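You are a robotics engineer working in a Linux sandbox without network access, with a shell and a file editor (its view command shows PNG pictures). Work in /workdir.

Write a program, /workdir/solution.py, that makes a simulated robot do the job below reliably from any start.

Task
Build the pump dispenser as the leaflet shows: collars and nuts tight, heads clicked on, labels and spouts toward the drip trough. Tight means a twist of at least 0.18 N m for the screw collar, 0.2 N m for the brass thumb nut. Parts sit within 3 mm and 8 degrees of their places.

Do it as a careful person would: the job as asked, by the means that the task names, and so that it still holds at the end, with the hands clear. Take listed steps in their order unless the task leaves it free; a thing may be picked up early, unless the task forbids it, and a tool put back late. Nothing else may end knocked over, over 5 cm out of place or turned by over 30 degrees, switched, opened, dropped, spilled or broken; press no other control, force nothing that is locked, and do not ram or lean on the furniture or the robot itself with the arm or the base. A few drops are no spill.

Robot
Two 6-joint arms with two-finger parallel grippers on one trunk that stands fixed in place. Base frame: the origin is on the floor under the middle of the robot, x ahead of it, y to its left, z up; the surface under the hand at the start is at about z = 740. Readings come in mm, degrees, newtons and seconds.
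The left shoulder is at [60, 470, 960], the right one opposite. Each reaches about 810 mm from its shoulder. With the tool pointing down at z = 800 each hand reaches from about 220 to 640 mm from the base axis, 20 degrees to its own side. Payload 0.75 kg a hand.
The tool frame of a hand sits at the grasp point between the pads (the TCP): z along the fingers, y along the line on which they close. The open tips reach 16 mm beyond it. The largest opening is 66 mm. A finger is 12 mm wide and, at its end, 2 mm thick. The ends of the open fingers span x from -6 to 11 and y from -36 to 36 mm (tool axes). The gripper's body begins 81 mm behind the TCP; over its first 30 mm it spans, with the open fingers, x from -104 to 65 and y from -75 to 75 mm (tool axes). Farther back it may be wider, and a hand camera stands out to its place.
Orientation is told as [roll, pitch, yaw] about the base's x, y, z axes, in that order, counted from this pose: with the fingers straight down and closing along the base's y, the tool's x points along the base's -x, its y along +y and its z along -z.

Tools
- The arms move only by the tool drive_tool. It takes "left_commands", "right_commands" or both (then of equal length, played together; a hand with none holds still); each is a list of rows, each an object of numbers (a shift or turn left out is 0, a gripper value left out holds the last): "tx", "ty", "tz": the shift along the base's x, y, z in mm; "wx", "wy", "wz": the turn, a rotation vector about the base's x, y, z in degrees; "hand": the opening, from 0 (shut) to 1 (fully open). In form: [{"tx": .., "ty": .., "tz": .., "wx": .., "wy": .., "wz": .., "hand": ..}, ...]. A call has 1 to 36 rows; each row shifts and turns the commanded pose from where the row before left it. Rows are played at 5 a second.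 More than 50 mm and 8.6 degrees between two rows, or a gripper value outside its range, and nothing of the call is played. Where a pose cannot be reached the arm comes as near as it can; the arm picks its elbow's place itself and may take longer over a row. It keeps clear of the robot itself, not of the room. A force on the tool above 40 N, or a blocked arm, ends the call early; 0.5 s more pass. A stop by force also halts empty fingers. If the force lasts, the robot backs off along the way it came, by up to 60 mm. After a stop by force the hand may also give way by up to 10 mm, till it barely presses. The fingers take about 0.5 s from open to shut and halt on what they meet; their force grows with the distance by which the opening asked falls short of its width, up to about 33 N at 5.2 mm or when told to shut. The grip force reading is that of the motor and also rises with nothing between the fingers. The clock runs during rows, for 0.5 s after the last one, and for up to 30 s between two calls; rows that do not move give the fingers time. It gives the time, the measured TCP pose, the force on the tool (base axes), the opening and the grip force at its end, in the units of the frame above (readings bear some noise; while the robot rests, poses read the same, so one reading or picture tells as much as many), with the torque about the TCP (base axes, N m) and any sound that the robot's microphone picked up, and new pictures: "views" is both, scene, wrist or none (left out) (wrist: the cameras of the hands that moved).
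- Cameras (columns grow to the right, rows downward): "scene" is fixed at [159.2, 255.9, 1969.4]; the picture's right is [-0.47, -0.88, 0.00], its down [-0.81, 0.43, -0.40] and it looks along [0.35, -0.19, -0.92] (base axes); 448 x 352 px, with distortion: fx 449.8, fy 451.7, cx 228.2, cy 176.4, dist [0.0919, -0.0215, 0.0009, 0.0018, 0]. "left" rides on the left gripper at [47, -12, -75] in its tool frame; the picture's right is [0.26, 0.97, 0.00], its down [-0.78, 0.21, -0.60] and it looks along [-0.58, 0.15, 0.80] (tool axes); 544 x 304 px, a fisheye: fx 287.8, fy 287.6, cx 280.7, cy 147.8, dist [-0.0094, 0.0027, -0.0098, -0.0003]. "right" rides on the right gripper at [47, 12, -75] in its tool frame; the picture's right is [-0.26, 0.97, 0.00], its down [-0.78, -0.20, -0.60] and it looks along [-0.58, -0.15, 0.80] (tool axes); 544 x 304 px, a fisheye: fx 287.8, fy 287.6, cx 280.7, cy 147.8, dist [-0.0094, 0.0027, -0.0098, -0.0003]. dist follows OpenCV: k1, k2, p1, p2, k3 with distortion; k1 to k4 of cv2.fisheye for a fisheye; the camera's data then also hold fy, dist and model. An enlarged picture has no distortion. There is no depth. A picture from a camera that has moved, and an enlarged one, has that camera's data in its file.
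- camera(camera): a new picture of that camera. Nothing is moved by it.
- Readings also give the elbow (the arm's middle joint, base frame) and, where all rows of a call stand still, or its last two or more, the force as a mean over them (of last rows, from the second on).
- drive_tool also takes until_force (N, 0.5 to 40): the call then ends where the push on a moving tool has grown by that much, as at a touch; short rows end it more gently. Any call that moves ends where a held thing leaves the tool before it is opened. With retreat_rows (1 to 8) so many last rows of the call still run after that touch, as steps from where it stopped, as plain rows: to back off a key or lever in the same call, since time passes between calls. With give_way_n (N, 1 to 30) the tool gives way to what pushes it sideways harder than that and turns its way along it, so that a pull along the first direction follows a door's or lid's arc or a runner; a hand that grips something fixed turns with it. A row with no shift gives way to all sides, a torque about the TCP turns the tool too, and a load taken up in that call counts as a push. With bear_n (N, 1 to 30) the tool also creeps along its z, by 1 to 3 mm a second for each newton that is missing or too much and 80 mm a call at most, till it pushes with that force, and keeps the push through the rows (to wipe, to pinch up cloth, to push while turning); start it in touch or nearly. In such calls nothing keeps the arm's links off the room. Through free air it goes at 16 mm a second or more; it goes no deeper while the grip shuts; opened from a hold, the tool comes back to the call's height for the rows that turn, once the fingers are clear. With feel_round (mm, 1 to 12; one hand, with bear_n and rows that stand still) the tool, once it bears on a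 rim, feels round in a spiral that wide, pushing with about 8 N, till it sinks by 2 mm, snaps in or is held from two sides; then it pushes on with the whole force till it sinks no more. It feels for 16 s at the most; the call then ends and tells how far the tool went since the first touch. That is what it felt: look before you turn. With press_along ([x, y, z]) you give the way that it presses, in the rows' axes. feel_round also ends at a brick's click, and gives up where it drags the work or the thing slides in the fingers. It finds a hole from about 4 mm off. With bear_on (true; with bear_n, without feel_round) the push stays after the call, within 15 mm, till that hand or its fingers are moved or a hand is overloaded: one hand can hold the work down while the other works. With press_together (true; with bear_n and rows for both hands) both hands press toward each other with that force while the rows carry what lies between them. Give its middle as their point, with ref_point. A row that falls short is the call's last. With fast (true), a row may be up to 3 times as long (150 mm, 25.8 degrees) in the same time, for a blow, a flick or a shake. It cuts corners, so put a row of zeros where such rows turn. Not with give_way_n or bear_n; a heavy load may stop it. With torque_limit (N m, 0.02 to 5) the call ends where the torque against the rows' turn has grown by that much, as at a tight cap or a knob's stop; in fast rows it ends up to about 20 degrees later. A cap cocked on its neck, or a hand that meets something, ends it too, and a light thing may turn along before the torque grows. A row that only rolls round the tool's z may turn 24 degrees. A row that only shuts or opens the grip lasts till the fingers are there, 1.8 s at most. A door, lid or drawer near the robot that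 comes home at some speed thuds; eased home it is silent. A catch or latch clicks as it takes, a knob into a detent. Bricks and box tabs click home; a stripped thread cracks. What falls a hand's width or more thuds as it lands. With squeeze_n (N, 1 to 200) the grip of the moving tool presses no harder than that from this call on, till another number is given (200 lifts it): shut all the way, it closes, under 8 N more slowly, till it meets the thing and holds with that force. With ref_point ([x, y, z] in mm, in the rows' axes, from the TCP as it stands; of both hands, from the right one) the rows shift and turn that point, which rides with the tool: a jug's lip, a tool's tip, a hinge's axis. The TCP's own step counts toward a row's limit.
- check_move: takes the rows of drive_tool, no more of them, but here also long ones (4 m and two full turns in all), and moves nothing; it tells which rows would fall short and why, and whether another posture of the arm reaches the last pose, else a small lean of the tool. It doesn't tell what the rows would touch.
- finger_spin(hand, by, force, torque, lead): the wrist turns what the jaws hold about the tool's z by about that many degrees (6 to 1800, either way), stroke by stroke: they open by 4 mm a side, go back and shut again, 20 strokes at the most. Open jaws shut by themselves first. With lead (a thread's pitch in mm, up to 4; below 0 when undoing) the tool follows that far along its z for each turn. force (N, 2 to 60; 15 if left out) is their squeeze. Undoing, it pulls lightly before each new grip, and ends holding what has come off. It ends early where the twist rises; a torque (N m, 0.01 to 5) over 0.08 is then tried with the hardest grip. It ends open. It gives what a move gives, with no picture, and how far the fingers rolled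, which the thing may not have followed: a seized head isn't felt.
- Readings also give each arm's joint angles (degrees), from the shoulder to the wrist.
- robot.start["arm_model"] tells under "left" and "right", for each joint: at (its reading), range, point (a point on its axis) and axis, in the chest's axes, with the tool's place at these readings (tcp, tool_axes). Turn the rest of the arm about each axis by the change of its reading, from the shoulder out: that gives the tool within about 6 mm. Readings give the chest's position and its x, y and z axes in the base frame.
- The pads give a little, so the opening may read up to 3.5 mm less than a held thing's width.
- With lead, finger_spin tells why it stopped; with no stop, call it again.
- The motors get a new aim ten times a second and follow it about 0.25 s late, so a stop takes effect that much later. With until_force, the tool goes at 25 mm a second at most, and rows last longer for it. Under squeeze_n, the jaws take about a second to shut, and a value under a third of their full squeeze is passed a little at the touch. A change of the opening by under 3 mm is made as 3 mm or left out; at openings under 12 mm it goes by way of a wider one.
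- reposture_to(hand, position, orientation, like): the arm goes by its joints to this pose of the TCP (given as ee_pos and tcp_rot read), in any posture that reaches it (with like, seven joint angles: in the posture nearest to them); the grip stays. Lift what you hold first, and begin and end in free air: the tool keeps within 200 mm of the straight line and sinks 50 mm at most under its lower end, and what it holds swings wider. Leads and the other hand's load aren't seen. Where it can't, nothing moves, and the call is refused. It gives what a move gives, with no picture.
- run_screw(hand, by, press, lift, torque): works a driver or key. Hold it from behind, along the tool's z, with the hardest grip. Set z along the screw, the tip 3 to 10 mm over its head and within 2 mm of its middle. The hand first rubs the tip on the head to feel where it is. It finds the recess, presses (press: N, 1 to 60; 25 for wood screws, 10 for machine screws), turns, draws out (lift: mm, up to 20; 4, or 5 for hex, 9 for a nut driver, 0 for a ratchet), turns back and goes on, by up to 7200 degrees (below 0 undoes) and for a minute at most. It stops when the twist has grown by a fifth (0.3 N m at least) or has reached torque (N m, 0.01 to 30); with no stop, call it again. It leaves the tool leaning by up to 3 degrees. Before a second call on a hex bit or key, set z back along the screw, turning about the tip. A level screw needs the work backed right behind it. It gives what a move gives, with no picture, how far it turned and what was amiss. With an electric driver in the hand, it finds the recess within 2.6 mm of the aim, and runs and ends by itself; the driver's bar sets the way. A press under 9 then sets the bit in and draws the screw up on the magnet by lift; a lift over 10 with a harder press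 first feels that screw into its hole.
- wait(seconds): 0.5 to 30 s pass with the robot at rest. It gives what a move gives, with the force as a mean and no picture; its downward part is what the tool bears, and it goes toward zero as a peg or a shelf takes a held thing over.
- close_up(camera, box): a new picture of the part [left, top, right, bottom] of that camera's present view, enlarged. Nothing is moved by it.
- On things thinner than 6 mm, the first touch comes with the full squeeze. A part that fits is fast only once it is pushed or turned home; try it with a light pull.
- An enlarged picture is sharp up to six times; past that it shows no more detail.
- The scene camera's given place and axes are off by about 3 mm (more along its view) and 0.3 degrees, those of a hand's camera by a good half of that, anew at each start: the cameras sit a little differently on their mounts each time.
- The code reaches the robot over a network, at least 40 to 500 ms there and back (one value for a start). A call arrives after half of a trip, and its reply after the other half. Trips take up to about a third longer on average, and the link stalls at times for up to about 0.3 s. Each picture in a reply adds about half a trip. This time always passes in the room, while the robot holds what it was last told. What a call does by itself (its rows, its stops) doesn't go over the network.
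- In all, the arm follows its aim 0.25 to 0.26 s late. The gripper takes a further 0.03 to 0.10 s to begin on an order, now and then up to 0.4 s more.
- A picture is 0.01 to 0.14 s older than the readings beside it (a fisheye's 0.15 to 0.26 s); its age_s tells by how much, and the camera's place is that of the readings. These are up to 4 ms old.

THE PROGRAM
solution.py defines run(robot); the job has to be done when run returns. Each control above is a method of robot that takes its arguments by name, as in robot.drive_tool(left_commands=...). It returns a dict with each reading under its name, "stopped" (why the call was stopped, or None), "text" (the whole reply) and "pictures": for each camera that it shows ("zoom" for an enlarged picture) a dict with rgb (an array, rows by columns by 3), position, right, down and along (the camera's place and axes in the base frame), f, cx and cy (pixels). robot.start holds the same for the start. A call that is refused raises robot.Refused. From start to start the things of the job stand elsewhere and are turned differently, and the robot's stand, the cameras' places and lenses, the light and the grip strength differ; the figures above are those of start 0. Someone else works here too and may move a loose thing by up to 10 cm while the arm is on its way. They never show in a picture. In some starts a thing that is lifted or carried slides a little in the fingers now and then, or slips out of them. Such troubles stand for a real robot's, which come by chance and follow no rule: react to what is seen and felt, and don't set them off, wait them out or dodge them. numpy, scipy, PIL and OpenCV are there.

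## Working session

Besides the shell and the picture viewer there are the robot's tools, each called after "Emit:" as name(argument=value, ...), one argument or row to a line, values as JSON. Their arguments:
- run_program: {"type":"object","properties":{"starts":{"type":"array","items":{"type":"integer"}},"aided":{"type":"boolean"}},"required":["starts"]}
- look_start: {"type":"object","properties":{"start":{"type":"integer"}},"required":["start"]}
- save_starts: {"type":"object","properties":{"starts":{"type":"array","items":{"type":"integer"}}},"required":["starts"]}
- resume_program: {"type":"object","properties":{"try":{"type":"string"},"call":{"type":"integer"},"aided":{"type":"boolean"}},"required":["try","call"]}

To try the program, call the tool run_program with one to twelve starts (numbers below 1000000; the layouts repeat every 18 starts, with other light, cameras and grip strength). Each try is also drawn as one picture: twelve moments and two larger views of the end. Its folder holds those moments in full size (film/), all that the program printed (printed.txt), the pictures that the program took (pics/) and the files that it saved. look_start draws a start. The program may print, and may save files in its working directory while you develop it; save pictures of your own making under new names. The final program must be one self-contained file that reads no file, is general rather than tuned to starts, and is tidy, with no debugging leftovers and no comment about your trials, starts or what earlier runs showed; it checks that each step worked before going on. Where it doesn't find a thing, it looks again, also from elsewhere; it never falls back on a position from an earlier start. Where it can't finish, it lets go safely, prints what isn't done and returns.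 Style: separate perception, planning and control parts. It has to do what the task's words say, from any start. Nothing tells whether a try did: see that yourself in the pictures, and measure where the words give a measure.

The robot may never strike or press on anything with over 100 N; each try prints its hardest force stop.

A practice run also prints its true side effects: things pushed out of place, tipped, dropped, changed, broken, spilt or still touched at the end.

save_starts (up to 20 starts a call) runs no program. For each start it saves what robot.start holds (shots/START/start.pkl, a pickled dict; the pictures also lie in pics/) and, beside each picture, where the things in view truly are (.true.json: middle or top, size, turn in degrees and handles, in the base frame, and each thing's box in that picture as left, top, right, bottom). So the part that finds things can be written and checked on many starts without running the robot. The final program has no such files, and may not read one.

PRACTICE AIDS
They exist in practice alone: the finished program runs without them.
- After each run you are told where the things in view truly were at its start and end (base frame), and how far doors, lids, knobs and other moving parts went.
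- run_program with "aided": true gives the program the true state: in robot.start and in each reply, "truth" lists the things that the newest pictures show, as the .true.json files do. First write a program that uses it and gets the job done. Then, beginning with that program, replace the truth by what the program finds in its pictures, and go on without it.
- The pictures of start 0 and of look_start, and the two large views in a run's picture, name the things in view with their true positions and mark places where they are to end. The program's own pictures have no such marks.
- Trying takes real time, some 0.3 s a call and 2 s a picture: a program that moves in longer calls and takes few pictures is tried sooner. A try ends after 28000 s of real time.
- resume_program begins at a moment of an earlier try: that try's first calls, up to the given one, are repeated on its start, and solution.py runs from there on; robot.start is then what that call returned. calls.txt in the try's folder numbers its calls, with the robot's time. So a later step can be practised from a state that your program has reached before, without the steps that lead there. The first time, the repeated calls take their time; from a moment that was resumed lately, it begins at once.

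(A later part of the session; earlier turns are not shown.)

Emit:
run_program(
  starts=[68,70,71,73,75,77,78,81,83,84,85,86],
)

```text
start 68: the program ran to its end; ended at 1627 s after 958 calls; force stops 0; side effects: none; picture: runs/041_start68/film.png
truly, at the start (base frame, mm): dispenser stand middle [604.0, 134.0, 812.0], turned -117.0 degrees; drip trough middle [457.0, 246.0, 749.0], turned -93.0 degrees; shampoo flask middle [337.0, 256.0, 793.0], turned -85.0 degrees; dip tube middle [565.0, 463.0, 821.0], turned -68.0 degrees; conditioner flask middle [402.0, 339.0, 793.0], turned -96.0 degrees; dip tube middle [588.0, 407.0, 821.0], turned -68.0 degrees; body wash flask middle [418.0, 408.0, 793.0], turned -75.0 degrees; dip tube middle [611.0, 352.0, 821.0], turned -68.0 degrees; locking bar middle [619.0, -192.0, 762.0], turned -77.0 degrees; screw collar middle [316.0, 55.0, 748.0], turned -73.0 degrees; pump head middle [522.0, -58.0, 751.0], turned -94.0 degrees; screw collar middle [406.0, -94.0, 748.0], turned -63.0 degrees; pump head middle [414.0, -25.0, 751.0], turned -83.0 degrees; screw collar middle [349.0, -156.0, 748.0], turned -102.0 degrees; pump head middle [523.0, -142.0, 751.0], turned -64.0 degrees; brass thumb nut middle [391.0, -212.0, 747.0], turned -82.0 degrees
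truly, at the end (base frame, mm): dispenser stand middle [447.0, 205.0, 812.0], turned -121.0 degrees; drip trough middle [419.0, 223.0, 759.0], turned -121.0 degrees; shampoo flask middle [499.0, 251.0, 803.0], turned -122.0 degrees; dip tube middle [499.0, 251.0, 829.0], turned -123.0 degrees; conditioner flask middle [465.0, 194.0, 803.0], turned -122.0 degrees; body wash flask middle [431.0, 137.0, 803.0], turned -121.0 degrees; dip tube middle [432.0, 137.0, 829.0], turned -134.0 degrees; locking bar middle [465.0, 193.0, 866.0], turned 59.0 degrees; screw collar middle [465.0, 194.0, 853.0], turned -8.0 degrees; pump head middle [483.0, 260.0, 898.0], turned -120.0 degrees; screw collar middle [431.0, 137.0, 853.0], turned -6.0 degrees; pump head middle [450.0, 204.0, 897.0], turned -121.0 degrees; screw collar middle [499.0, 251.0, 853.0], turned 5.0 degrees; pump head middle [416.0, 146.0, 897.0], turned -120.0 degrees; brass thumb nut middle [523.0, 290.0, 878.0], turned -163.0 degrees; brass thumb nut middle [408.0, 98.0, 878.0], turned 170.0 degrees
Trying again, as the screw collar is not where it was.
The dispenser is built.

start 70: the program ran to its end; ended at 1591 s after 923 calls; force stops 0; side effects: none; picture: runs/041_start70/film.png
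truly, at the start (base frame, mm): dispenser stand middle [534.0, 94.0, 812.0], turned -93.0 degrees; drip trough middle [395.0, 141.0, 749.0], turned -87.0 degrees; shampoo flask middle [334.0, 169.0, 793.0], turned -79.0 degrees; dip tube middle [644.0, 432.0, 821.0], turned -97.0 degrees; conditioner flask middle [524.0, 310.0, 793.0], turned -106.0 degrees; dip tube middle [637.0, 372.0, 821.0], turned -97.0 degrees; body wash flask middle [459.0, 456.0, 793.0], turned -49.0 degrees; dip tube middle [630.0, 313.0, 821.0], turned -97.0 degrees; locking bar middle [629.0, -240.0, 762.0], turned -96.0 degrees; screw collar middle [343.0, -78.0, 748.0], turned -56.0 degrees; pump head middle [412.0, -7.0, 751.0], turned -66.0 degrees; screw collar middle [434.0, -119.0, 748.0], turned -66.0 degrees; pump head middle [510.0, -107.0, 751.0], turned -68.0 degrees; screw collar middle [544.0, -280.0, 748.0], turned -125.0 degrees; pump head middle [435.0, -229.0, 751.0], turned -87.0 degrees; brass thumb nut middle [340.0, -262.0, 747.0], turned -110.0 degrees
truly, at the end (base frame, mm): dispenser stand middle [418.0, 210.0, 812.0], turned -90.0 degrees; drip trough middle [384.0, 210.0, 759.0], turned -90.0 degrees; shampoo flask middle [440.0, 276.0, 803.0], turned -92.0 degrees; dip tube middle [439.0, 275.0, 829.0], turned -63.0 degrees; conditioner flask middle [439.0, 209.0, 803.0], turned -92.0 degrees; dip tube middle [440.0, 210.0, 829.0], turned 30.0 degrees; body wash flask middle [439.0, 143.0, 803.0], turned -92.0 degrees; dip tube middle [439.0, 144.0, 829.0], turned 0.0 degrees; locking bar middle [439.0, 209.0, 866.0], turned -91.0 degrees; screw collar middle [439.0, 143.0, 853.0], turned -138.0 degrees; pump head middle [421.0, 276.0, 897.0], turned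 -91.0 degrees; screw collar middle [439.0, 209.0, 853.0], turned -71.0 degrees; pump head middle [422.0, 210.0, 898.0], turned -91.0 degrees; screw collar middle [440.0, 276.0, 853.0], turned -83.0 degrees; pump head middle [421.0, 144.0, 898.0], turned -91.0 degrees; brass thumb nut middle [438.0, 97.0, 878.0], turned -144.0 degrees
The dispenser is built.

start 71: the program ran to its end; ended at 1962 s after 931 calls; force stops 0; side effects: none; picture: runs/041_start71/film.png
truly, at the start (base frame, mm): dispenser stand middle [538.0, 57.0, 812.0], turned -96.0 degrees; drip trough middle [410.0, 49.0, 749.0], turned -84.0 degrees; shampoo flask middle [381.0, 220.0, 793.0], turned -126.0 degrees; dip tube middle [511.0, 450.0, 821.0], turned -56.0 degrees; conditioner flask middle [432.0, 307.0, 793.0], turned -70.0 degrees; dip tube middle [545.0, 400.0, 821.0], turned -56.0 degrees; body wash flask middle [423.0, 420.0, 793.0], turned -62.0 degrees; dip tube middle [578.0, 350.0, 821.0], turned -56.0 degrees; locking bar middle [637.0, -233.0, 762.0], turned -68.0 degrees; screw collar middle [368.0, -118.0, 748.0], turned -103.0 degrees; pump head middle [504.0, -135.0, 751.0], turned -84.0 degrees; screw collar middle [430.0, -148.0, 748.0], turned -51.0 degrees; pump head middle [529.0, -185.0, 751.0], turned -85.0 degrees; screw collar middle [449.0, -224.0, 748.0], turned -99.0 degrees; pump head middle [528.0, -283.0, 751.0], turned -89.0 degrees; brass thumb nut middle [458.0, -325.0, 747.0], turned -83.0 degrees
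truly, at the end (base frame, mm): dispenser stand middle [414.0, 187.0, 812.0], turned -98.0 degrees; drip trough middle [381.0, 192.0, 759.0], turned -98.0 degrees; shampoo flask middle [444.0, 249.0, 803.0], turned -98.0 degrees; dip tube middle [444.0, 250.0, 829.0], turned -113.0 degrees; conditioner flask middle [435.0, 185.0, 803.0], turned -98.0 degrees; dip tube middle [435.0, 185.0, 829.0], turned -47.0 degrees; body wash flask middle [426.0, 119.0, 803.0], turned -99.0 degrees; dip tube middle [426.0, 119.0, 829.0], turned -82.0 degrees; locking bar middle [435.0, 185.0, 866.0], turned -98.0 degrees; screw collar middle [435.0, 185.0, 853.0], turned 56.0 degrees; pump head middle [408.0, 121.0, 898.0], turned -97.0 degrees; screw collar middle [444.0, 249.0, 853.0], turned -15.0 degrees; pump head middle [417.0, 187.0, 897.0], turned -96.0 degrees; screw collar middle [426.0, 119.0, 853.0], turned -106.0 degrees; pump head middle [426.0, 253.0, 897.0], turned -101.0 degrees; brass thumb nut middle [420.0, 73.0, 878.0], turned 176.0 degrees
The dispenser is built.

start 73: the program ran to its end; ended at 1669 s after 935 calls; force stops 0; side effects: none; picture: runs/041_start73/film.png
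truly, at the start (base frame, mm): dispenser stand middle [597.0, 42.0, 812.0], turned -108.0 degrees; drip trough middle [402.0, -23.0, 749.0], turned -66.0 degrees; shampoo flask middle [337.0, 184.0, 793.0], turned -103.0 degrees; dip tube middle [559.0, 375.0, 821.0], turned -54.0 degrees; conditioner flask middle [360.0, 314.0, 793.0], turned -118.0 degrees; dip tube middle [594.0, 326.0, 821.0], turned -54.0 degrees; body wash flask middle [452.0, 335.0, 793.0], turned -56.0 degrees; dip tube middle [629.0, 278.0, 821.0], turned -54.0 degrees; locking bar middle [604.0, -308.0, 762.0], turned -80.0 degrees; screw collar middle [306.0, -71.0, 748.0], turned -103.0 degrees; pump head middle [508.0, -144.0, 751.0], turned -104.0 degrees; screw collar middle [343.0, -187.0, 748.0], turned -125.0 degrees; pump head middle [512.0, -195.0, 751.0], turned -95.0 degrees; screw collar middle [440.0, -210.0, 748.0], turned -118.0 degrees; pump head middle [477.0, -285.0, 751.0], turned -87.0 degrees; brass thumb nut middle [449.0, -402.0, 747.0], turned -91.0 degrees
truly, at the end (base frame, mm): dispenser stand middle [403.0, 164.0, 812.0], turned -110.0 degrees; drip trough middle [372.0, 177.0, 759.0], turned -110.0 degrees; shampoo flask middle [446.0, 219.0, 803.0], turned -111.0 degrees; dip tube middle [446.0, 219.0, 829.0], turned -80.0 degrees; conditioner flask middle [423.0, 157.0, 803.0], turned -111.0 degrees; dip tube middle [423.0, 158.0, 829.0], turned -97.0 degrees; body wash flask middle [401.0, 95.0, 803.0], turned -111.0 degrees; dip tube middle [400.0, 95.0, 829.0], turned -39.0 degrees; locking bar middle [423.0, 157.0, 866.0], turned -110.0 degrees; screw collar middle [423.0, 157.0, 853.0], turned -85.0 degrees; pump head middle [406.0, 164.0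, 897.0], turned -111.0 degrees; screw collar middle [446.0, 219.0, 853.0], turned -76.0 degrees; pump head middle [429.0, 226.0, 897.0], turned -111.0 degrees; screw collar middle [401.0, 95.0, 853.0], turned -59.0 degrees; pump head middle [383.0, 101.0, 897.0], turned -110.0 degrees; brass thumb nut middle [385.0, 52.0, 878.0], turned -80.0 degrees
The dispenser is built.

start 75: the program ran to its end; ended at 1560 s after 934 calls; force stops 0; side effects: none; picture: runs/041_start75/film.png
truly, at the start (base frame, mm): dispenser stand middle [586.0, 109.0, 812.0], turned -91.0 degrees; drip trough middle [419.0, 79.0, 749.0], turned -120.0 degrees; shampoo flask middle [476.0, 312.0, 793.0], turned -67.0 degrees; dip tube middle [660.0, 425.0, 821.0], turned -84.0 degrees; conditioner flask middle [383.0, 288.0, 793.0], turned -114.0 degrees; dip tube middle [666.0, 365.0, 821.0], turned -84.0 degrees; body wash flask middle [519.0, 458.0, 793.0], turned -75.0 degrees; dip tube middle [672.0, 305.0, 821.0], turned -84.0 degrees; locking bar middle [599.0, -230.0, 762.0], turned -96.0 degrees; screw collar middle [427.0, -58.0, 748.0], turned -101.0 degrees; pump head middle [557.0, -68.0, 751.0], turned -95.0 degrees; screw collar middle [375.0, -65.0, 748.0], turned -100.0 degrees; pump head middle [473.0, -137.0, 751.0], turned -134.0 degrees; screw collar middle [388.0, -184.0, 748.0], turned -125.0 degrees; pump head middle [455.0, -212.0, 751.0], turned -78.0 degrees; brass thumb nut middle [533.0, -282.0, 747.0], turned -128.0 degrees
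truly, at the end (base frame, mm): dispenser stand middle [418.0, 200.0, 812.0], turned -89.0 degrees; drip trough middle [384.0, 201.0, 759.0], turned -89.0 degrees; shampoo flask middle [438.0, 267.0, 803.0], turned -91.0 degrees; dip tube middle [438.0, 266.0, 829.0], turned 41.0 degrees; conditioner flask middle [440.0, 201.0, 803.0], turned -89.0 degrees; body wash flask middle [441.0, 134.0, 803.0], turned -89.0 degrees; dip tube middle [441.0, 135.0, 829.0], turned -161.0 degrees; locking bar middle [439.0, 201.0, 866.0], turned -89.0 degrees; screw collar middle [441.0, 134.0, 853.0], turned -34.0 degrees; pump head middle [424.0, 135.0, 899.0], turned -92.0 degrees; screw collar middle [438.0, 267.0, 853.0], turned 87.0 degrees; pump head middle [420.0, 266.0, 897.0], turned -90.0 degrees; screw collar middle [440.0, 201.0, 853.0], turned 127.0 degrees; pump head middle [421.0, 200.0, 897.0], turned -89.0 degrees; brass thumb nut middle [441.0, 89.0, 878.0], turned 102.0 degrees; brass thumb nut middle [437.0, 313.0, 878.0], turned 149.0 degrees
Trying again, as the thumb nut is not where it was.
The dispenser is built.

start 77: the program ran to its end; ended at 1660 s after 963 calls; force stops 0; side effects: none; picture: runs/041_start77/film.png
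truly, at the start (base frame, mm): dispenser stand middle [520.0, 39.0, 812.0], turned -94.0 degrees; drip trough middle [404.0, 86.0, 749.0], turned -93.0 degrees; shampoo flask middle [478.0, 259.0, 793.0], turned -94.0 degrees; dip tube middle [646.0, 275.0, 821.0], turned -90.0 degrees; conditioner flask middle [339.0, 258.0, 793.0], turned -97.0 degrees; dip tube middle [646.0, 215.0, 821.0], turned -90.0 degrees; body wash flask middle [348.0, 332.0, 793.0], turned -83.0 degrees; dip tube middle [647.0, 155.0, 821.0], turned -90.0 degrees; locking bar middle [608.0, -258.0, 762.0], turned -82.0 degrees; screw collar middle [345.0, -108.0, 748.0], turned -69.0 degrees; pump head middle [635.0, -62.0, 751.0], turned -99.0 degrees; screw collar middle [383.0, -191.0, 748.0], turned -83.0 degrees; pump head middle [523.0, -167.0, 751.0], turned -58.0 degrees; screw collar middle [437.0, -199.0, 748.0], turned -89.0 degrees; pump head middle [513.0, -322.0, 751.0], turned -103.0 degrees; brass thumb nut middle [324.0, -294.0, 747.0], turned -79.0 degrees
truly, at the end (base frame, mm): dispenser stand middle [469.0, 283.0, 812.0], turned -78.0 degrees; drip trough middle [436.0, 276.0, 759.0], turned -78.0 degrees; shampoo flask middle [476.0, 352.0, 803.0], turned -79.0 degrees; dip tube middle [476.0, 351.0, 829.0], turned -29.0 degrees; conditioner flask middle [489.0, 287.0, 803.0], turned -80.0 degrees; body wash flask middle [503.0, 222.0, 803.0], turned -80.0 degrees; dip tube middle [503.0, 222.0, 829.0], turned -91.0 degrees; locking bar middle [489.0, 288.0, 866.0], turned -78.0 degrees; screw collar middle [503.0, 222.0, 853.0], turned 58.0 degrees; pump head middle [485.0, 218.0, 897.0], turned -78.0 degrees; screw collar middle [476.0, 352.0, 853.0],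 turned 33.0 degrees; pump head middle [472.0, 284.0, 897.0], turned -78.0 degrees; screw collar middle [489.0, 287.0, 853.0], turned -140.0 degrees; pump head middle [458.0, 347.0, 897.0], turned -78.0 degrees; brass thumb nut middle [513.0, 177.0, 878.0], turned 130.0 degrees; brass thumb nut middle [466.0, 397.0, 878.0], turned -137.0 degrees
Trying again, as the screw collar is not where it was.
The dispenser is built.

start 78: the program ran to its end; ended at 1948 s after 1079 calls; force stops 0; side effects: none; picture: runs/041_start78/film.png
truly, at the start (base frame, mm): dispenser stand middle [575.0, 65.0, 812.0], turned -82.0 degrees; drip trough middle [431.0, 36.0, 749.0], turned -104.0 degrees; shampoo flask middle [429.0, 203.0, 793.0], turned -81.0 degrees; dip tube middle [567.0, 393.0, 821.0], turned -73.0 degrees; conditioner flask middle [469.0, 299.0, 793.0], turned -62.0 degrees; dip tube middle [584.0, 335.0, 821.0], turned -73.0 degrees; body wash flask middle [459.0, 393.0, 793.0], turned -127.0 degrees; dip tube middle [601.0, 278.0, 821.0], turned -73.0 degrees; locking bar middle [617.0, -270.0, 762.0], turned -87.0 degrees; screw collar middle [390.0, -129.0, 748.0], turned -72.0 degrees; pump head middle [570.0, -110.0, 751.0], turned -102.0 degrees; screw collar middle [458.0, -164.0, 748.0], turned -66.0 degrees; pump head middle [525.0, -218.0, 751.0], turned -87.0 degrees; screw collar middle [356.0, -204.0, 748.0], turned -108.0 degrees; pump head middle [455.0, -280.0, 751.0], turned -85.0 degrees; brass thumb nut middle [421.0, -344.0, 747.0], turned -82.0 degrees
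truly, at the end (base frame, mm): dispenser stand middle [335.0, 137.0, 812.0], turned -81.0 degrees; drip trough middle [302.0, 132.0, 759.0], turned -81.0 degrees; shampoo flask middle [346.0, 205.0, 803.0], turned -83.0 degrees; dip tube middle [346.0, 205.0, 829.0], turned -115.0 degrees; conditioner flask middle [356.0, 140.0, 803.0], turned -82.0 degrees; dip tube middle [357.0, 140.0, 829.0], turned -111.0 degrees; body wash flask middle [366.0, 75.0, 803.0], turned -83.0 degrees; dip tube middle [367.0, 75.0, 829.0], turned -170.0 degrees; locking bar middle [355.0, 140.0, 866.0], turned -81.0 degrees; screw collar middle [346.0, 205.0, 853.0], turned -88.0 degrees; pump head middle [338.0, 137.0, 897.0], turned -81.0 degrees; screw collar middle [366.0, 75.0, 853.0], turned 33.0 degrees; pump head middle [327.0, 203.0, 897.0], turned -83.0 degrees; screw collar middle [356.0, 140.0, 853.0], turned -131.0 degrees; pump head middle [349.0, 72.0, 897.0], turned -82.0 degrees; brass thumb nut middle [339.0, 251.0, 878.0], turned 2.0 degrees
Trying again, as the drip trough is not where it was.
The dispenser is built.

start 81: the program ran to its end; ended at 1534 s after 938 calls; force stops 0; side effects: none; picture: runs/041_start81/film.png
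truly, at the start (base frame, mm): dispenser stand middle [582.0, 130.0, 812.0], turned -67.0 degrees; drip trough middle [382.0, 137.0, 749.0], turned -73.0 degrees; shampoo flask middle [349.0, 281.0, 793.0], turned -77.0 degrees; dip tube middle [657.0, 476.0, 821.0], turned -118.0 degrees; conditioner flask middle [443.0, 349.0, 793.0], turned -111.0 degrees; dip tube middle [629.0, 423.0, 821.0], turned -118.0 degrees; body wash flask middle [332.0, 439.0, 793.0], turned -79.0 degrees; dip tube middle [600.0, 370.0, 821.0], turned -118.0 degrees; locking bar middle [630.0, -169.0, 762.0], turned -97.0 degrees; screw collar middle [362.0, -54.0, 748.0], turned -98.0 degrees; pump head middle [437.0, -49.0, 751.0], turned -62.0 degrees; screw collar middle [447.0, -113.0, 748.0], turned -117.0 degrees; pump head middle [540.0, -144.0, 751.0], turned -68.0 degrees; screw collar middle [423.0, -179.0, 748.0], turned -59.0 degrees; pump head middle [488.0, -241.0, 751.0], turned -124.0 degrees; brass thumb nut middle [578.0, -329.0, 747.0], turned -74.0 degrees
truly, at the end (base frame, mm): dispenser stand middle [466.0, 291.0, 812.0], turned -62.0 degrees; drip trough middle [435.0, 276.0, 759.0], turned -62.0 degrees; shampoo flask middle [454.0, 359.0, 803.0], turned -62.0 degrees; dip tube middle [515.0, 242.0, 829.0], turned -43.0 degrees; conditioner flask middle [484.0, 300.0, 803.0], turned -64.0 degrees; dip tube middle [484.0, 300.0, 829.0], turned 49.0 degrees; body wash flask middle [515.0, 242.0, 803.0], turned -64.0 degrees; dip tube middle [455.0, 358.0, 829.0], turned -133.0 degrees; locking bar middle [484.0, 301.0, 866.0], turned -62.0 degrees; screw collar middle [454.0, 359.0, 853.0], turned 14.0 degrees; pump head middle [498.0, 233.0, 897.0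], turned -63.0 degrees; screw collar middle [515.0, 242.0, 853.0], turned -54.0 degrees; pump head middle [468.0, 291.0, 897.0], turned -63.0 degrees; screw collar middle [484.0, 300.0, 853.0], turned -73.0 degrees; pump head middle [438.0, 350.0, 897.0], turned -64.0 degrees; brass thumb nut middle [432.0, 400.0, 878.0], turned 112.0 degrees
The dispenser is built.

start 83: the program ran to its end; ended at 1664 s after 968 calls; force stops 0; side effects: none; picture: runs/041_start83/film.png
truly, at the start (base frame, mm): dispenser stand middle [601.0, 86.0, 812.0], turned -106.0 degrees; drip trough middle [420.0, 97.0, 749.0], turned -92.0 degrees; shampoo flask middle [341.0, 160.0, 793.0], turned -118.0 degrees; dip tube middle [617.0, 388.0, 821.0], turned -88.0 degrees; conditioner flask middle [533.0, 328.0, 793.0], turned -61.0 degrees; dip tube middle [619.0, 328.0, 821.0], turned -88.0 degrees; body wash flask middle [451.0, 304.0, 793.0], turned -85.0 degrees; dip tube middle [621.0, 268.0, 821.0], turned -88.0 degrees; locking bar middle [648.0, -272.0, 762.0], turned -65.0 degrees; screw collar middle [472.0, -71.0, 748.0], turned -74.0 degrees; pump head middle [589.0, -101.0, 751.0], turned -90.0 degrees; screw collar middle [372.0, -123.0, 748.0], turned -60.0 degrees; pump head middle [462.0, -121.0, 751.0], turned -89.0 degrees; screw collar middle [457.0, -223.0, 748.0], turned -127.0 degrees; pump head middle [484.0, -170.0, 751.0], turned -96.0 degrees; brass thumb nut middle [336.0, -213.0, 747.0], turned -127.0 degrees
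truly, at the end (base frame, mm): dispenser stand middle [412.0, 149.0, 812.0], turned -104.0 degrees; drip trough middle [379.0, 158.0, 759.0], turned -104.0 degrees; shampoo flask middle [448.0, 208.0, 803.0], turned -105.0 degrees; dip tube middle [448.0, 208.0, 829.0], turned -90.0 degrees; conditioner flask middle [432.0, 144.0, 803.0], turned -104.0 degrees; body wash flask middle [416.0, 80.0, 803.0], turned -106.0 degrees; dip tube middle [416.0, 80.0, 829.0], turned 15.0 degrees; locking bar middle [433.0, 143.0, 866.0], turned -104.0 degrees; screw collar middle [448.0, 208.0, 853.0], turned 132.0 degrees; pump head middle [398.0, 85.0, 897.0], turned -106.0 degrees; screw collar middle [416.0, 80.0, 853.0], turned 72.0 degrees; pump head middle [414.0, 149.0, 897.0], turned -106.0 degrees; screw collar middle [432.0, 144.0, 853.0], turned -58.0 degrees; pump head middle [431.0, 212.0, 898.0], turned -105.0 degrees; brass thumb nut middle [460.0, 252.0, 878.0], turned 133.0 degrees; brass thumb nut middle [404.0, 35.0, 878.0], turned -106.0 degrees
Trying again, as the body wash flask slipped out of the fingers.
Trying again, as the thumb nut is not where it was.
The dispenser is built.

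start 84: the program ran to its end; ended at 2039 s after 995 calls; force stops 0; side effects: none; picture: runs/041_start84/film.png
truly, at the start (base frame, mm): dispenser stand middle [588.0, 27.0, 812.0], turned -67.0 degrees; drip trough middle [432.0, 12.0, 749.0], turned -101.0 degrees; shampoo flask middle [383.0, 222.0, 793.0], turned -64.0 degrees; dip tube middle [660.0, 373.0, 821.0], turned -120.0 degrees; conditioner flask middle [515.0, 229.0, 793.0], turned -116.0 degrees; dip tube middle [630.0, 321.0, 821.0], turned -120.0 degrees; body wash flask middle [490.0, 297.0, 793.0], turned -93.0 degrees; dip tube middle [600.0, 269.0, 821.0], turned -120.0 degrees; locking bar middle [696.0, -278.0, 762.0], turned -103.0 degrees; screw collar middle [387.0, -129.0, 748.0], turned -86.0 degrees; pump head middle [531.0, -148.0, 751.0], turned -109.0 degrees; screw collar middle [300.0, -76.0, 748.0], turned -113.0 degrees; pump head middle [451.0, -191.0, 751.0], turned -62.0 degrees; screw collar middle [355.0, -189.0, 748.0], turned -124.0 degrees; pump head middle [555.0, -308.0, 751.0], turned -85.0 degrees; brass thumb nut middle [593.0, -362.0, 747.0], turned -74.0 degrees
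truly, at the end (base frame, mm): dispenser stand middle [397.0, 208.0, 812.0], turned -56.0 degrees; drip trough middle [368.0, 190.0, 759.0], turned -56.0 degrees; shampoo flask middle [377.0, 274.0, 803.0], turned -57.0 degrees; dip tube middle [450.0, 165.0, 829.0], turned 151.0 degrees; conditioner flask middle [414.0, 219.0, 803.0], turned -56.0 degrees; body wash flask middle [451.0, 164.0, 803.0], turned -58.0 degrees; dip tube middle [377.0, 274.0, 829.0], turned 62.0 degrees; locking bar middle [414.0, 219.0, 866.0], turned -57.0 degrees; screw collar middle [451.0, 164.0, 853.0], turned -33.0 degrees; pump head middle [361.0, 264.0, 897.0], turned -56.0 degrees; screw collar middle [414.0, 219.0, 853.0], turned -10.0 degrees; pump head middle [435.0, 155.0, 898.0], turned -56.0 degrees; screw collar middle [377.0, 274.0, 853.0], turned -83.0 degrees; pump head middle [399.0, 210.0, 898.0], turned -56.0 degrees; brass thumb nut middle [352.0, 313.0, 878.0], turned 111.0 degrees; brass thumb nut middle [476.0, 126.0, 878.0], turned 96.0 degrees
Trying again, as the thumb nut is not where it was.
The dispenser is built.

start 85: the program ran to its end; ended at 1683 s after 1011 calls; force stops 0; side effects: none; picture: runs/041_start85/film.png
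truly, at the start (base frame, mm): dispenser stand middle [572.0, 29.0, 812.0], turned -93.0 degrees; drip trough middle [431.0, 65.0, 749.0], turned -97.0 degrees; shampoo flask middle [435.0, 235.0, 793.0], turned -69.0 degrees; dip tube middle [713.0, 344.0, 821.0], turned -104.0 degrees; conditioner flask middle [594.0, 311.0, 793.0], turned -81.0 degrees; dip tube middle [699.0, 285.0, 821.0], turned -104.0 degrees; body wash flask middle [454.0, 327.0, 793.0], turned -97.0 degrees; dip tube middle [685.0, 227.0, 821.0], turned -104.0 degrees; locking bar middle [644.0, -318.0, 762.0], turned -90.0 degrees; screw collar middle [455.0, -112.0, 748.0], turned -82.0 degrees; pump head middle [579.0, -145.0, 751.0], turned -86.0 degrees; screw collar middle [333.0, -133.0, 748.0], turned -123.0 degrees; pump head middle [560.0, -192.0, 751.0], turned -88.0 degrees; screw collar middle [340.0, -281.0, 748.0], turned -64.0 degrees; pump head middle [433.0, -291.0, 751.0], turned -73.0 degrees; brass thumb nut middle [527.0, -416.0, 747.0], turned -119.0 degrees
truly, at the end (base frame, mm): dispenser stand middle [414.0, 194.0, 812.0], turned -95.0 degrees; drip trough middle [380.0, 198.0, 759.0], turned -95.0 degrees; shampoo flask middle [440.0, 258.0, 803.0], turned -96.0 degrees; dip tube middle [429.0, 127.0, 829.0], turned -51.0 degrees; conditioner flask middle [435.0, 192.0, 803.0], turned -96.0 degrees; body wash flask middle [429.0, 126.0, 803.0], turned -96.0 degrees; dip tube middle [440.0, 258.0, 829.0], turned -48.0 degrees; locking bar middle [434.0, 193.0, 866.0], turned -95.0 degrees; screw collar middle [429.0, 126.0, 853.0], turned 102.0 degrees; pump head middle [417.0, 194.0, 897.0], turned -95.0 degrees; screw collar middle [440.0, 258.0, 853.0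], turned -66.0 degrees; pump head middle [422.0, 260.0, 898.0], turned -96.0 degrees; screw collar middle [435.0, 192.0, 853.0], turned -62.0 degrees; pump head middle [411.0, 128.0, 897.0], turned -95.0 degrees; brass thumb nut middle [444.0, 304.0, 878.0], turned 140.0 degrees; brass thumb nut middle [425.0, 81.0, 878.0], turned -154.0 degrees
Trying again, as the body wash flask slipped out of the fingers.
Trying again, as the fingers missed the dip tube.
Trying again, as the thumb nut slipped out of the fingers.
The dispenser is built.

start 86: the program ran to its end; ended at 2723 s after 1491 calls; force stops 0; side effects: none; picture: runs/041_start86/film.png
truly, at the start (base frame, mm): dispenser stand middle [604.0, 134.0, 812.0], turned -117.0 degrees; drip trough middle [457.0, 245.0, 749.0], turned -93.0 degrees; shampoo flask middle [337.0, 256.0, 793.0], turned -85.0 degrees; dip tube middle [565.0, 463.0, 821.0], turned -68.0 degrees; conditioner flask middle [402.0, 339.0, 793.0], turned -96.0 degrees; dip tube middle [588.0, 407.0, 821.0], turned -68.0 degrees; body wash flask middle [418.0, 408.0, 793.0], turned -75.0 degrees; dip tube middle [611.0, 352.0, 821.0], turned -68.0 degrees; locking bar middle [619.0, -192.0, 762.0], turned -77.0 degrees; screw collar middle [316.0, 55.0, 748.0], turned -73.0 degrees; pump head middle [522.0, -58.0, 751.0], turned -94.0 degrees; screw collar middle [406.0, -95.0, 748.0], turned -64.0 degrees; pump head middle [414.0, -25.0, 751.0], turned -83.0 degrees; screw collar middle [349.0, -156.0, 748.0], turned -102.0 degrees; pump head middle [523.0, -142.0, 751.0], turned -64.0 degrees; brass thumb nut middle [391.0, -212.0, 747.0], turned -82.0 degrees
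truly, at the end (base frame, mm): dispenser stand middle [446.0, 205.0, 812.0], turned -122.0 degrees; drip trough middle [418.0, 223.0, 759.0], turned -121.0 degrees; shampoo flask middle [499.0, 250.0, 803.0], turned -123.0 degrees; dip tube middle [499.0, 250.0, 829.0], turned -124.0 degrees; conditioner flask middle [464.0, 194.0, 803.0], turned -122.0 degrees; dip tube middle [465.0, 193.0, 829.0], turned -88.0 degrees; body wash flask middle [430.0, 137.0, 803.0], turned -122.0 degrees; dip tube middle [430.0, 137.0, 829.0], turned -142.0 degrees; locking bar middle [465.0, 193.0, 866.0], turned 58.0 degrees; screw collar middle [499.0, 250.0, 853.0], turned -67.0 degrees; pump head middle [484.0, 260.0, 898.0], turned -121.0 degrees; screw collar middle [430.0, 137.0, 853.0], turned -105.0 degrees; pump head middle [414.0, 147.0, 897.0], turned -121.0 degrees; screw collar middle [464.0, 194.0, 853.0], turned -115.0 degrees; pump head middle [449.0, 203.0, 897.0], turned -122.0 degrees; brass thumb nut middle [523.0, 289.0, 878.0], turned -163.0 degrees
Trying again, as the conditioner flask slipped out of the fingers.
Trying again, as the drip trough has turned in the fingers.
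Trying again, as the drip trough slipped out of the fingers.
Trying again, as the fingers missed the drip trough.
Trying again, as the drip trough is not where it was.
Trying again, as the drip trough has moved.
Trying again, as the drip trough is not where it was.
Trying again, as the drip trough is not where it was.
Trying again, as the left arm stopped: stopped in row 5 (left hand): the held thing left the tool; the commanded pose is now the measured one.
Trying again, as the pump head does not go in.
The dispenser is built.
```

```bash
cd /workdir; python dev/strokes.py 041 | tail -12; for r in runs/041_*; do echo -n "$(grep -c 'heard: snap' $r/log.txt) "; done; echo; grep -h "DONE head\|snap" runs/041_start75/log.txt | cut -c1-100; grep "SETBACK\|find\|PICK\|SETDOWN\|recall\|DRAG\|DONE troug\|thud" runs/041_start86/log.txt | head -50 | cut -c1-110
```

```text
t68 28 30 51 | 19 46 | 19 40 | 41 44 | 40 46
t70 32 50 | 46 | 18 45 | 40 48 | 46
t71 30 43 | 49 | 56 | 18 47 | 55
t73 33 45 | 48 | 42 | 44 | 45
t75 33 41 | 42 | 45 | 42 | 55
t77 33 43 | 47 | 18 41 | 41 29 33 40 30* 42 | 42 43
t78 33 18 49 | 52 | 62 | 47 | 30* 45
t81 33 15 47 | 41 | 16 42 | 39 48 | 48
t83 30 55 | 42 | 41 | 52 | 44
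t84 33 61 | 18 46 | 19 43 | 43 | 58
t85 24 43 | 43 | 50 | 35 45 | 16 44
t86 33 18 43 | 18 50 | 53 | 35 43 | 35 41 46
3 3 3 3 3 3 3 3 3 3 3 3 
 876  1476   > drive_tool  heard: snap
 880  1481 DONE head [ 0.6  0.3 -0.2  0.8 -0.8 -0.9]
 905  1515   > drive_tool  heard: snap
 909  1519 DONE head [ 0.4  0.1 -0.1  1.4 -0.7 -0.3]
 926  1546   > drive_tool  heard: snap
 930  1550 DONE head [ 0.1  0.2 -0.3 -0.5  2.9 -2.3]
  18    32 PICK left condi [402. 337. 740.] cost 0.4 tilt 0
  32    59 SETBACK the conditioner flask slipped out of the fingers
  37    67   find condi 0.75 [427. 516. 762.] -97 90
  37    67 PICK left shamp [338. 255. 740.] cost 0.3 tilt 0
  52    97 SETDOWN [347.7 529. ] 
  52    97 PICK left troug [459. 243. 740.] cost 0.7 tilt 0
  67   124 SETDOWN [327.3 330.1] 
  67   124 DRAG left [606.1 132.9 739.9] -27 [-146.2   65.1    0. ] tilt 24 y -0
  75   147 PICK left troug [328. 330. 740.] cost 5.6 tilt 0
 127   222 SETBACK the drip trough has turned in the fingers
 128   225   > drive_tool {'fast': True} heard: thud | stopped in row 7 (left hand): the held thing left the t
 128   225 SETBACK the drip trough slipped out of the fingers
 133   233   recall troug False 0.44
 133   233   find troug False [415. 222. 929.] 138 4
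 149   237   recall troug False 0.39
 149   237   find troug False [415. 222. 929.] 138 4
 151   248   recall troug True 0.63
 151   248 PICK left troug [420. 218. 757.] cost 10.1 tilt 0
 171   281 SETBACK the fingers missed the drip trough
 171   281 PICK left troug [420. 214. 752.] cost 14.1 tilt 0
 174   287 SETBACK the drip trough is not where it was
 177   294   find stand 0.75 [451. 202. 740.] -31 0
 178   294   recall troug False 0.55
 178   294   find troug False [419. 214. 752.] 149 3
 195   301   recall troug False 0.58
 195   301   find troug False [419. 215. 752.] 149 3
 198   314   recall troug False 0.15
 198   314   find troug False [419. 215. 752.] 149 3
 201   322   find troug False [419. 215. 752.] 149 3
 204   329   find troug False [419. 215. 752.] 149 3
 207   336   find troug False [419. 215. 752.] 149 3
 210   343   find troug False [419. 215. 752.] 149 3
 214   354   find troug False [419. 215. 752.] 149 3
 218   366   find troug False [419. 215. 752.] 149 3
 221   373   find troug False [419. 215. 752.] 149 3
 224   380   find troug False [419. 215. 752.] 149 3
 228   390   find troug False [419. 215. 752.] 149 3
 230   395   find troug 0.70 [495. 195. 740.] 150 0
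 232   400   find colla 0.94 [319.  54. 740.] 56 0
 233   400   find colla 0.89 [318.  54. 740.] 40 0
 234   400   find stand 0.46 [448. 203. 740.] -28 0
 237   407   find rack 0.70 [591. 406. 740.] 23 0
 237   407 PICK left troug [495. 195. 740.] cost 5.2 tilt 16
 240   417 SETBACK the drip trough has moved
 243   424   find stand 0.74 [451. 203. 740.] -31 0
 244   424   find troug False [485. 161. 758.] 151 1
 261   430   find troug False [485. 161. 758.] 151 1
 264   444   find troug False [485. 160. 758.] 151 1
 267   451   find troug False [485. 160. 758.] 151 1
 270   458   find troug False [485. 160. 758.] 151 1
```

```bash
cd /workdir && ls && ls runs 2>/dev/null | tail -5 && wc -l src/*
```

```text
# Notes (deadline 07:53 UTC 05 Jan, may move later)
Leaflet: 1 stand, 2 trough into seat in front of pockets, 3 flasks (orange left(+y), white mid, green right; labels to trough), 4 tubes, 5 collars, 6 bar, 7 two nuts, 8 heads (spouts to trough).
truth lists omit the second nut. dev/tab.py prints layouts. dev/montage.py out cols scale files.
Arm: upper 306, forearm 300, wrist->TCP 200. Stand is beyond straight-down reach of both arms.
dev
keep
pics
runs
shots
solution.py
src
start0
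view
041_start81
041_start83
041_start84
041_start85
041_start86
   271 src/a_geometry.py
   291 src/b_parts.py
   261 src/c_view.py
   207 src/d_world.py
   253 src/e_eyes.py
   504 src/f_plan.py
   204 src/g_arm.py
   252 src/h_robot.py
   126 src/i_fasten.py
   201 src/j_job.py
  2570 total
```

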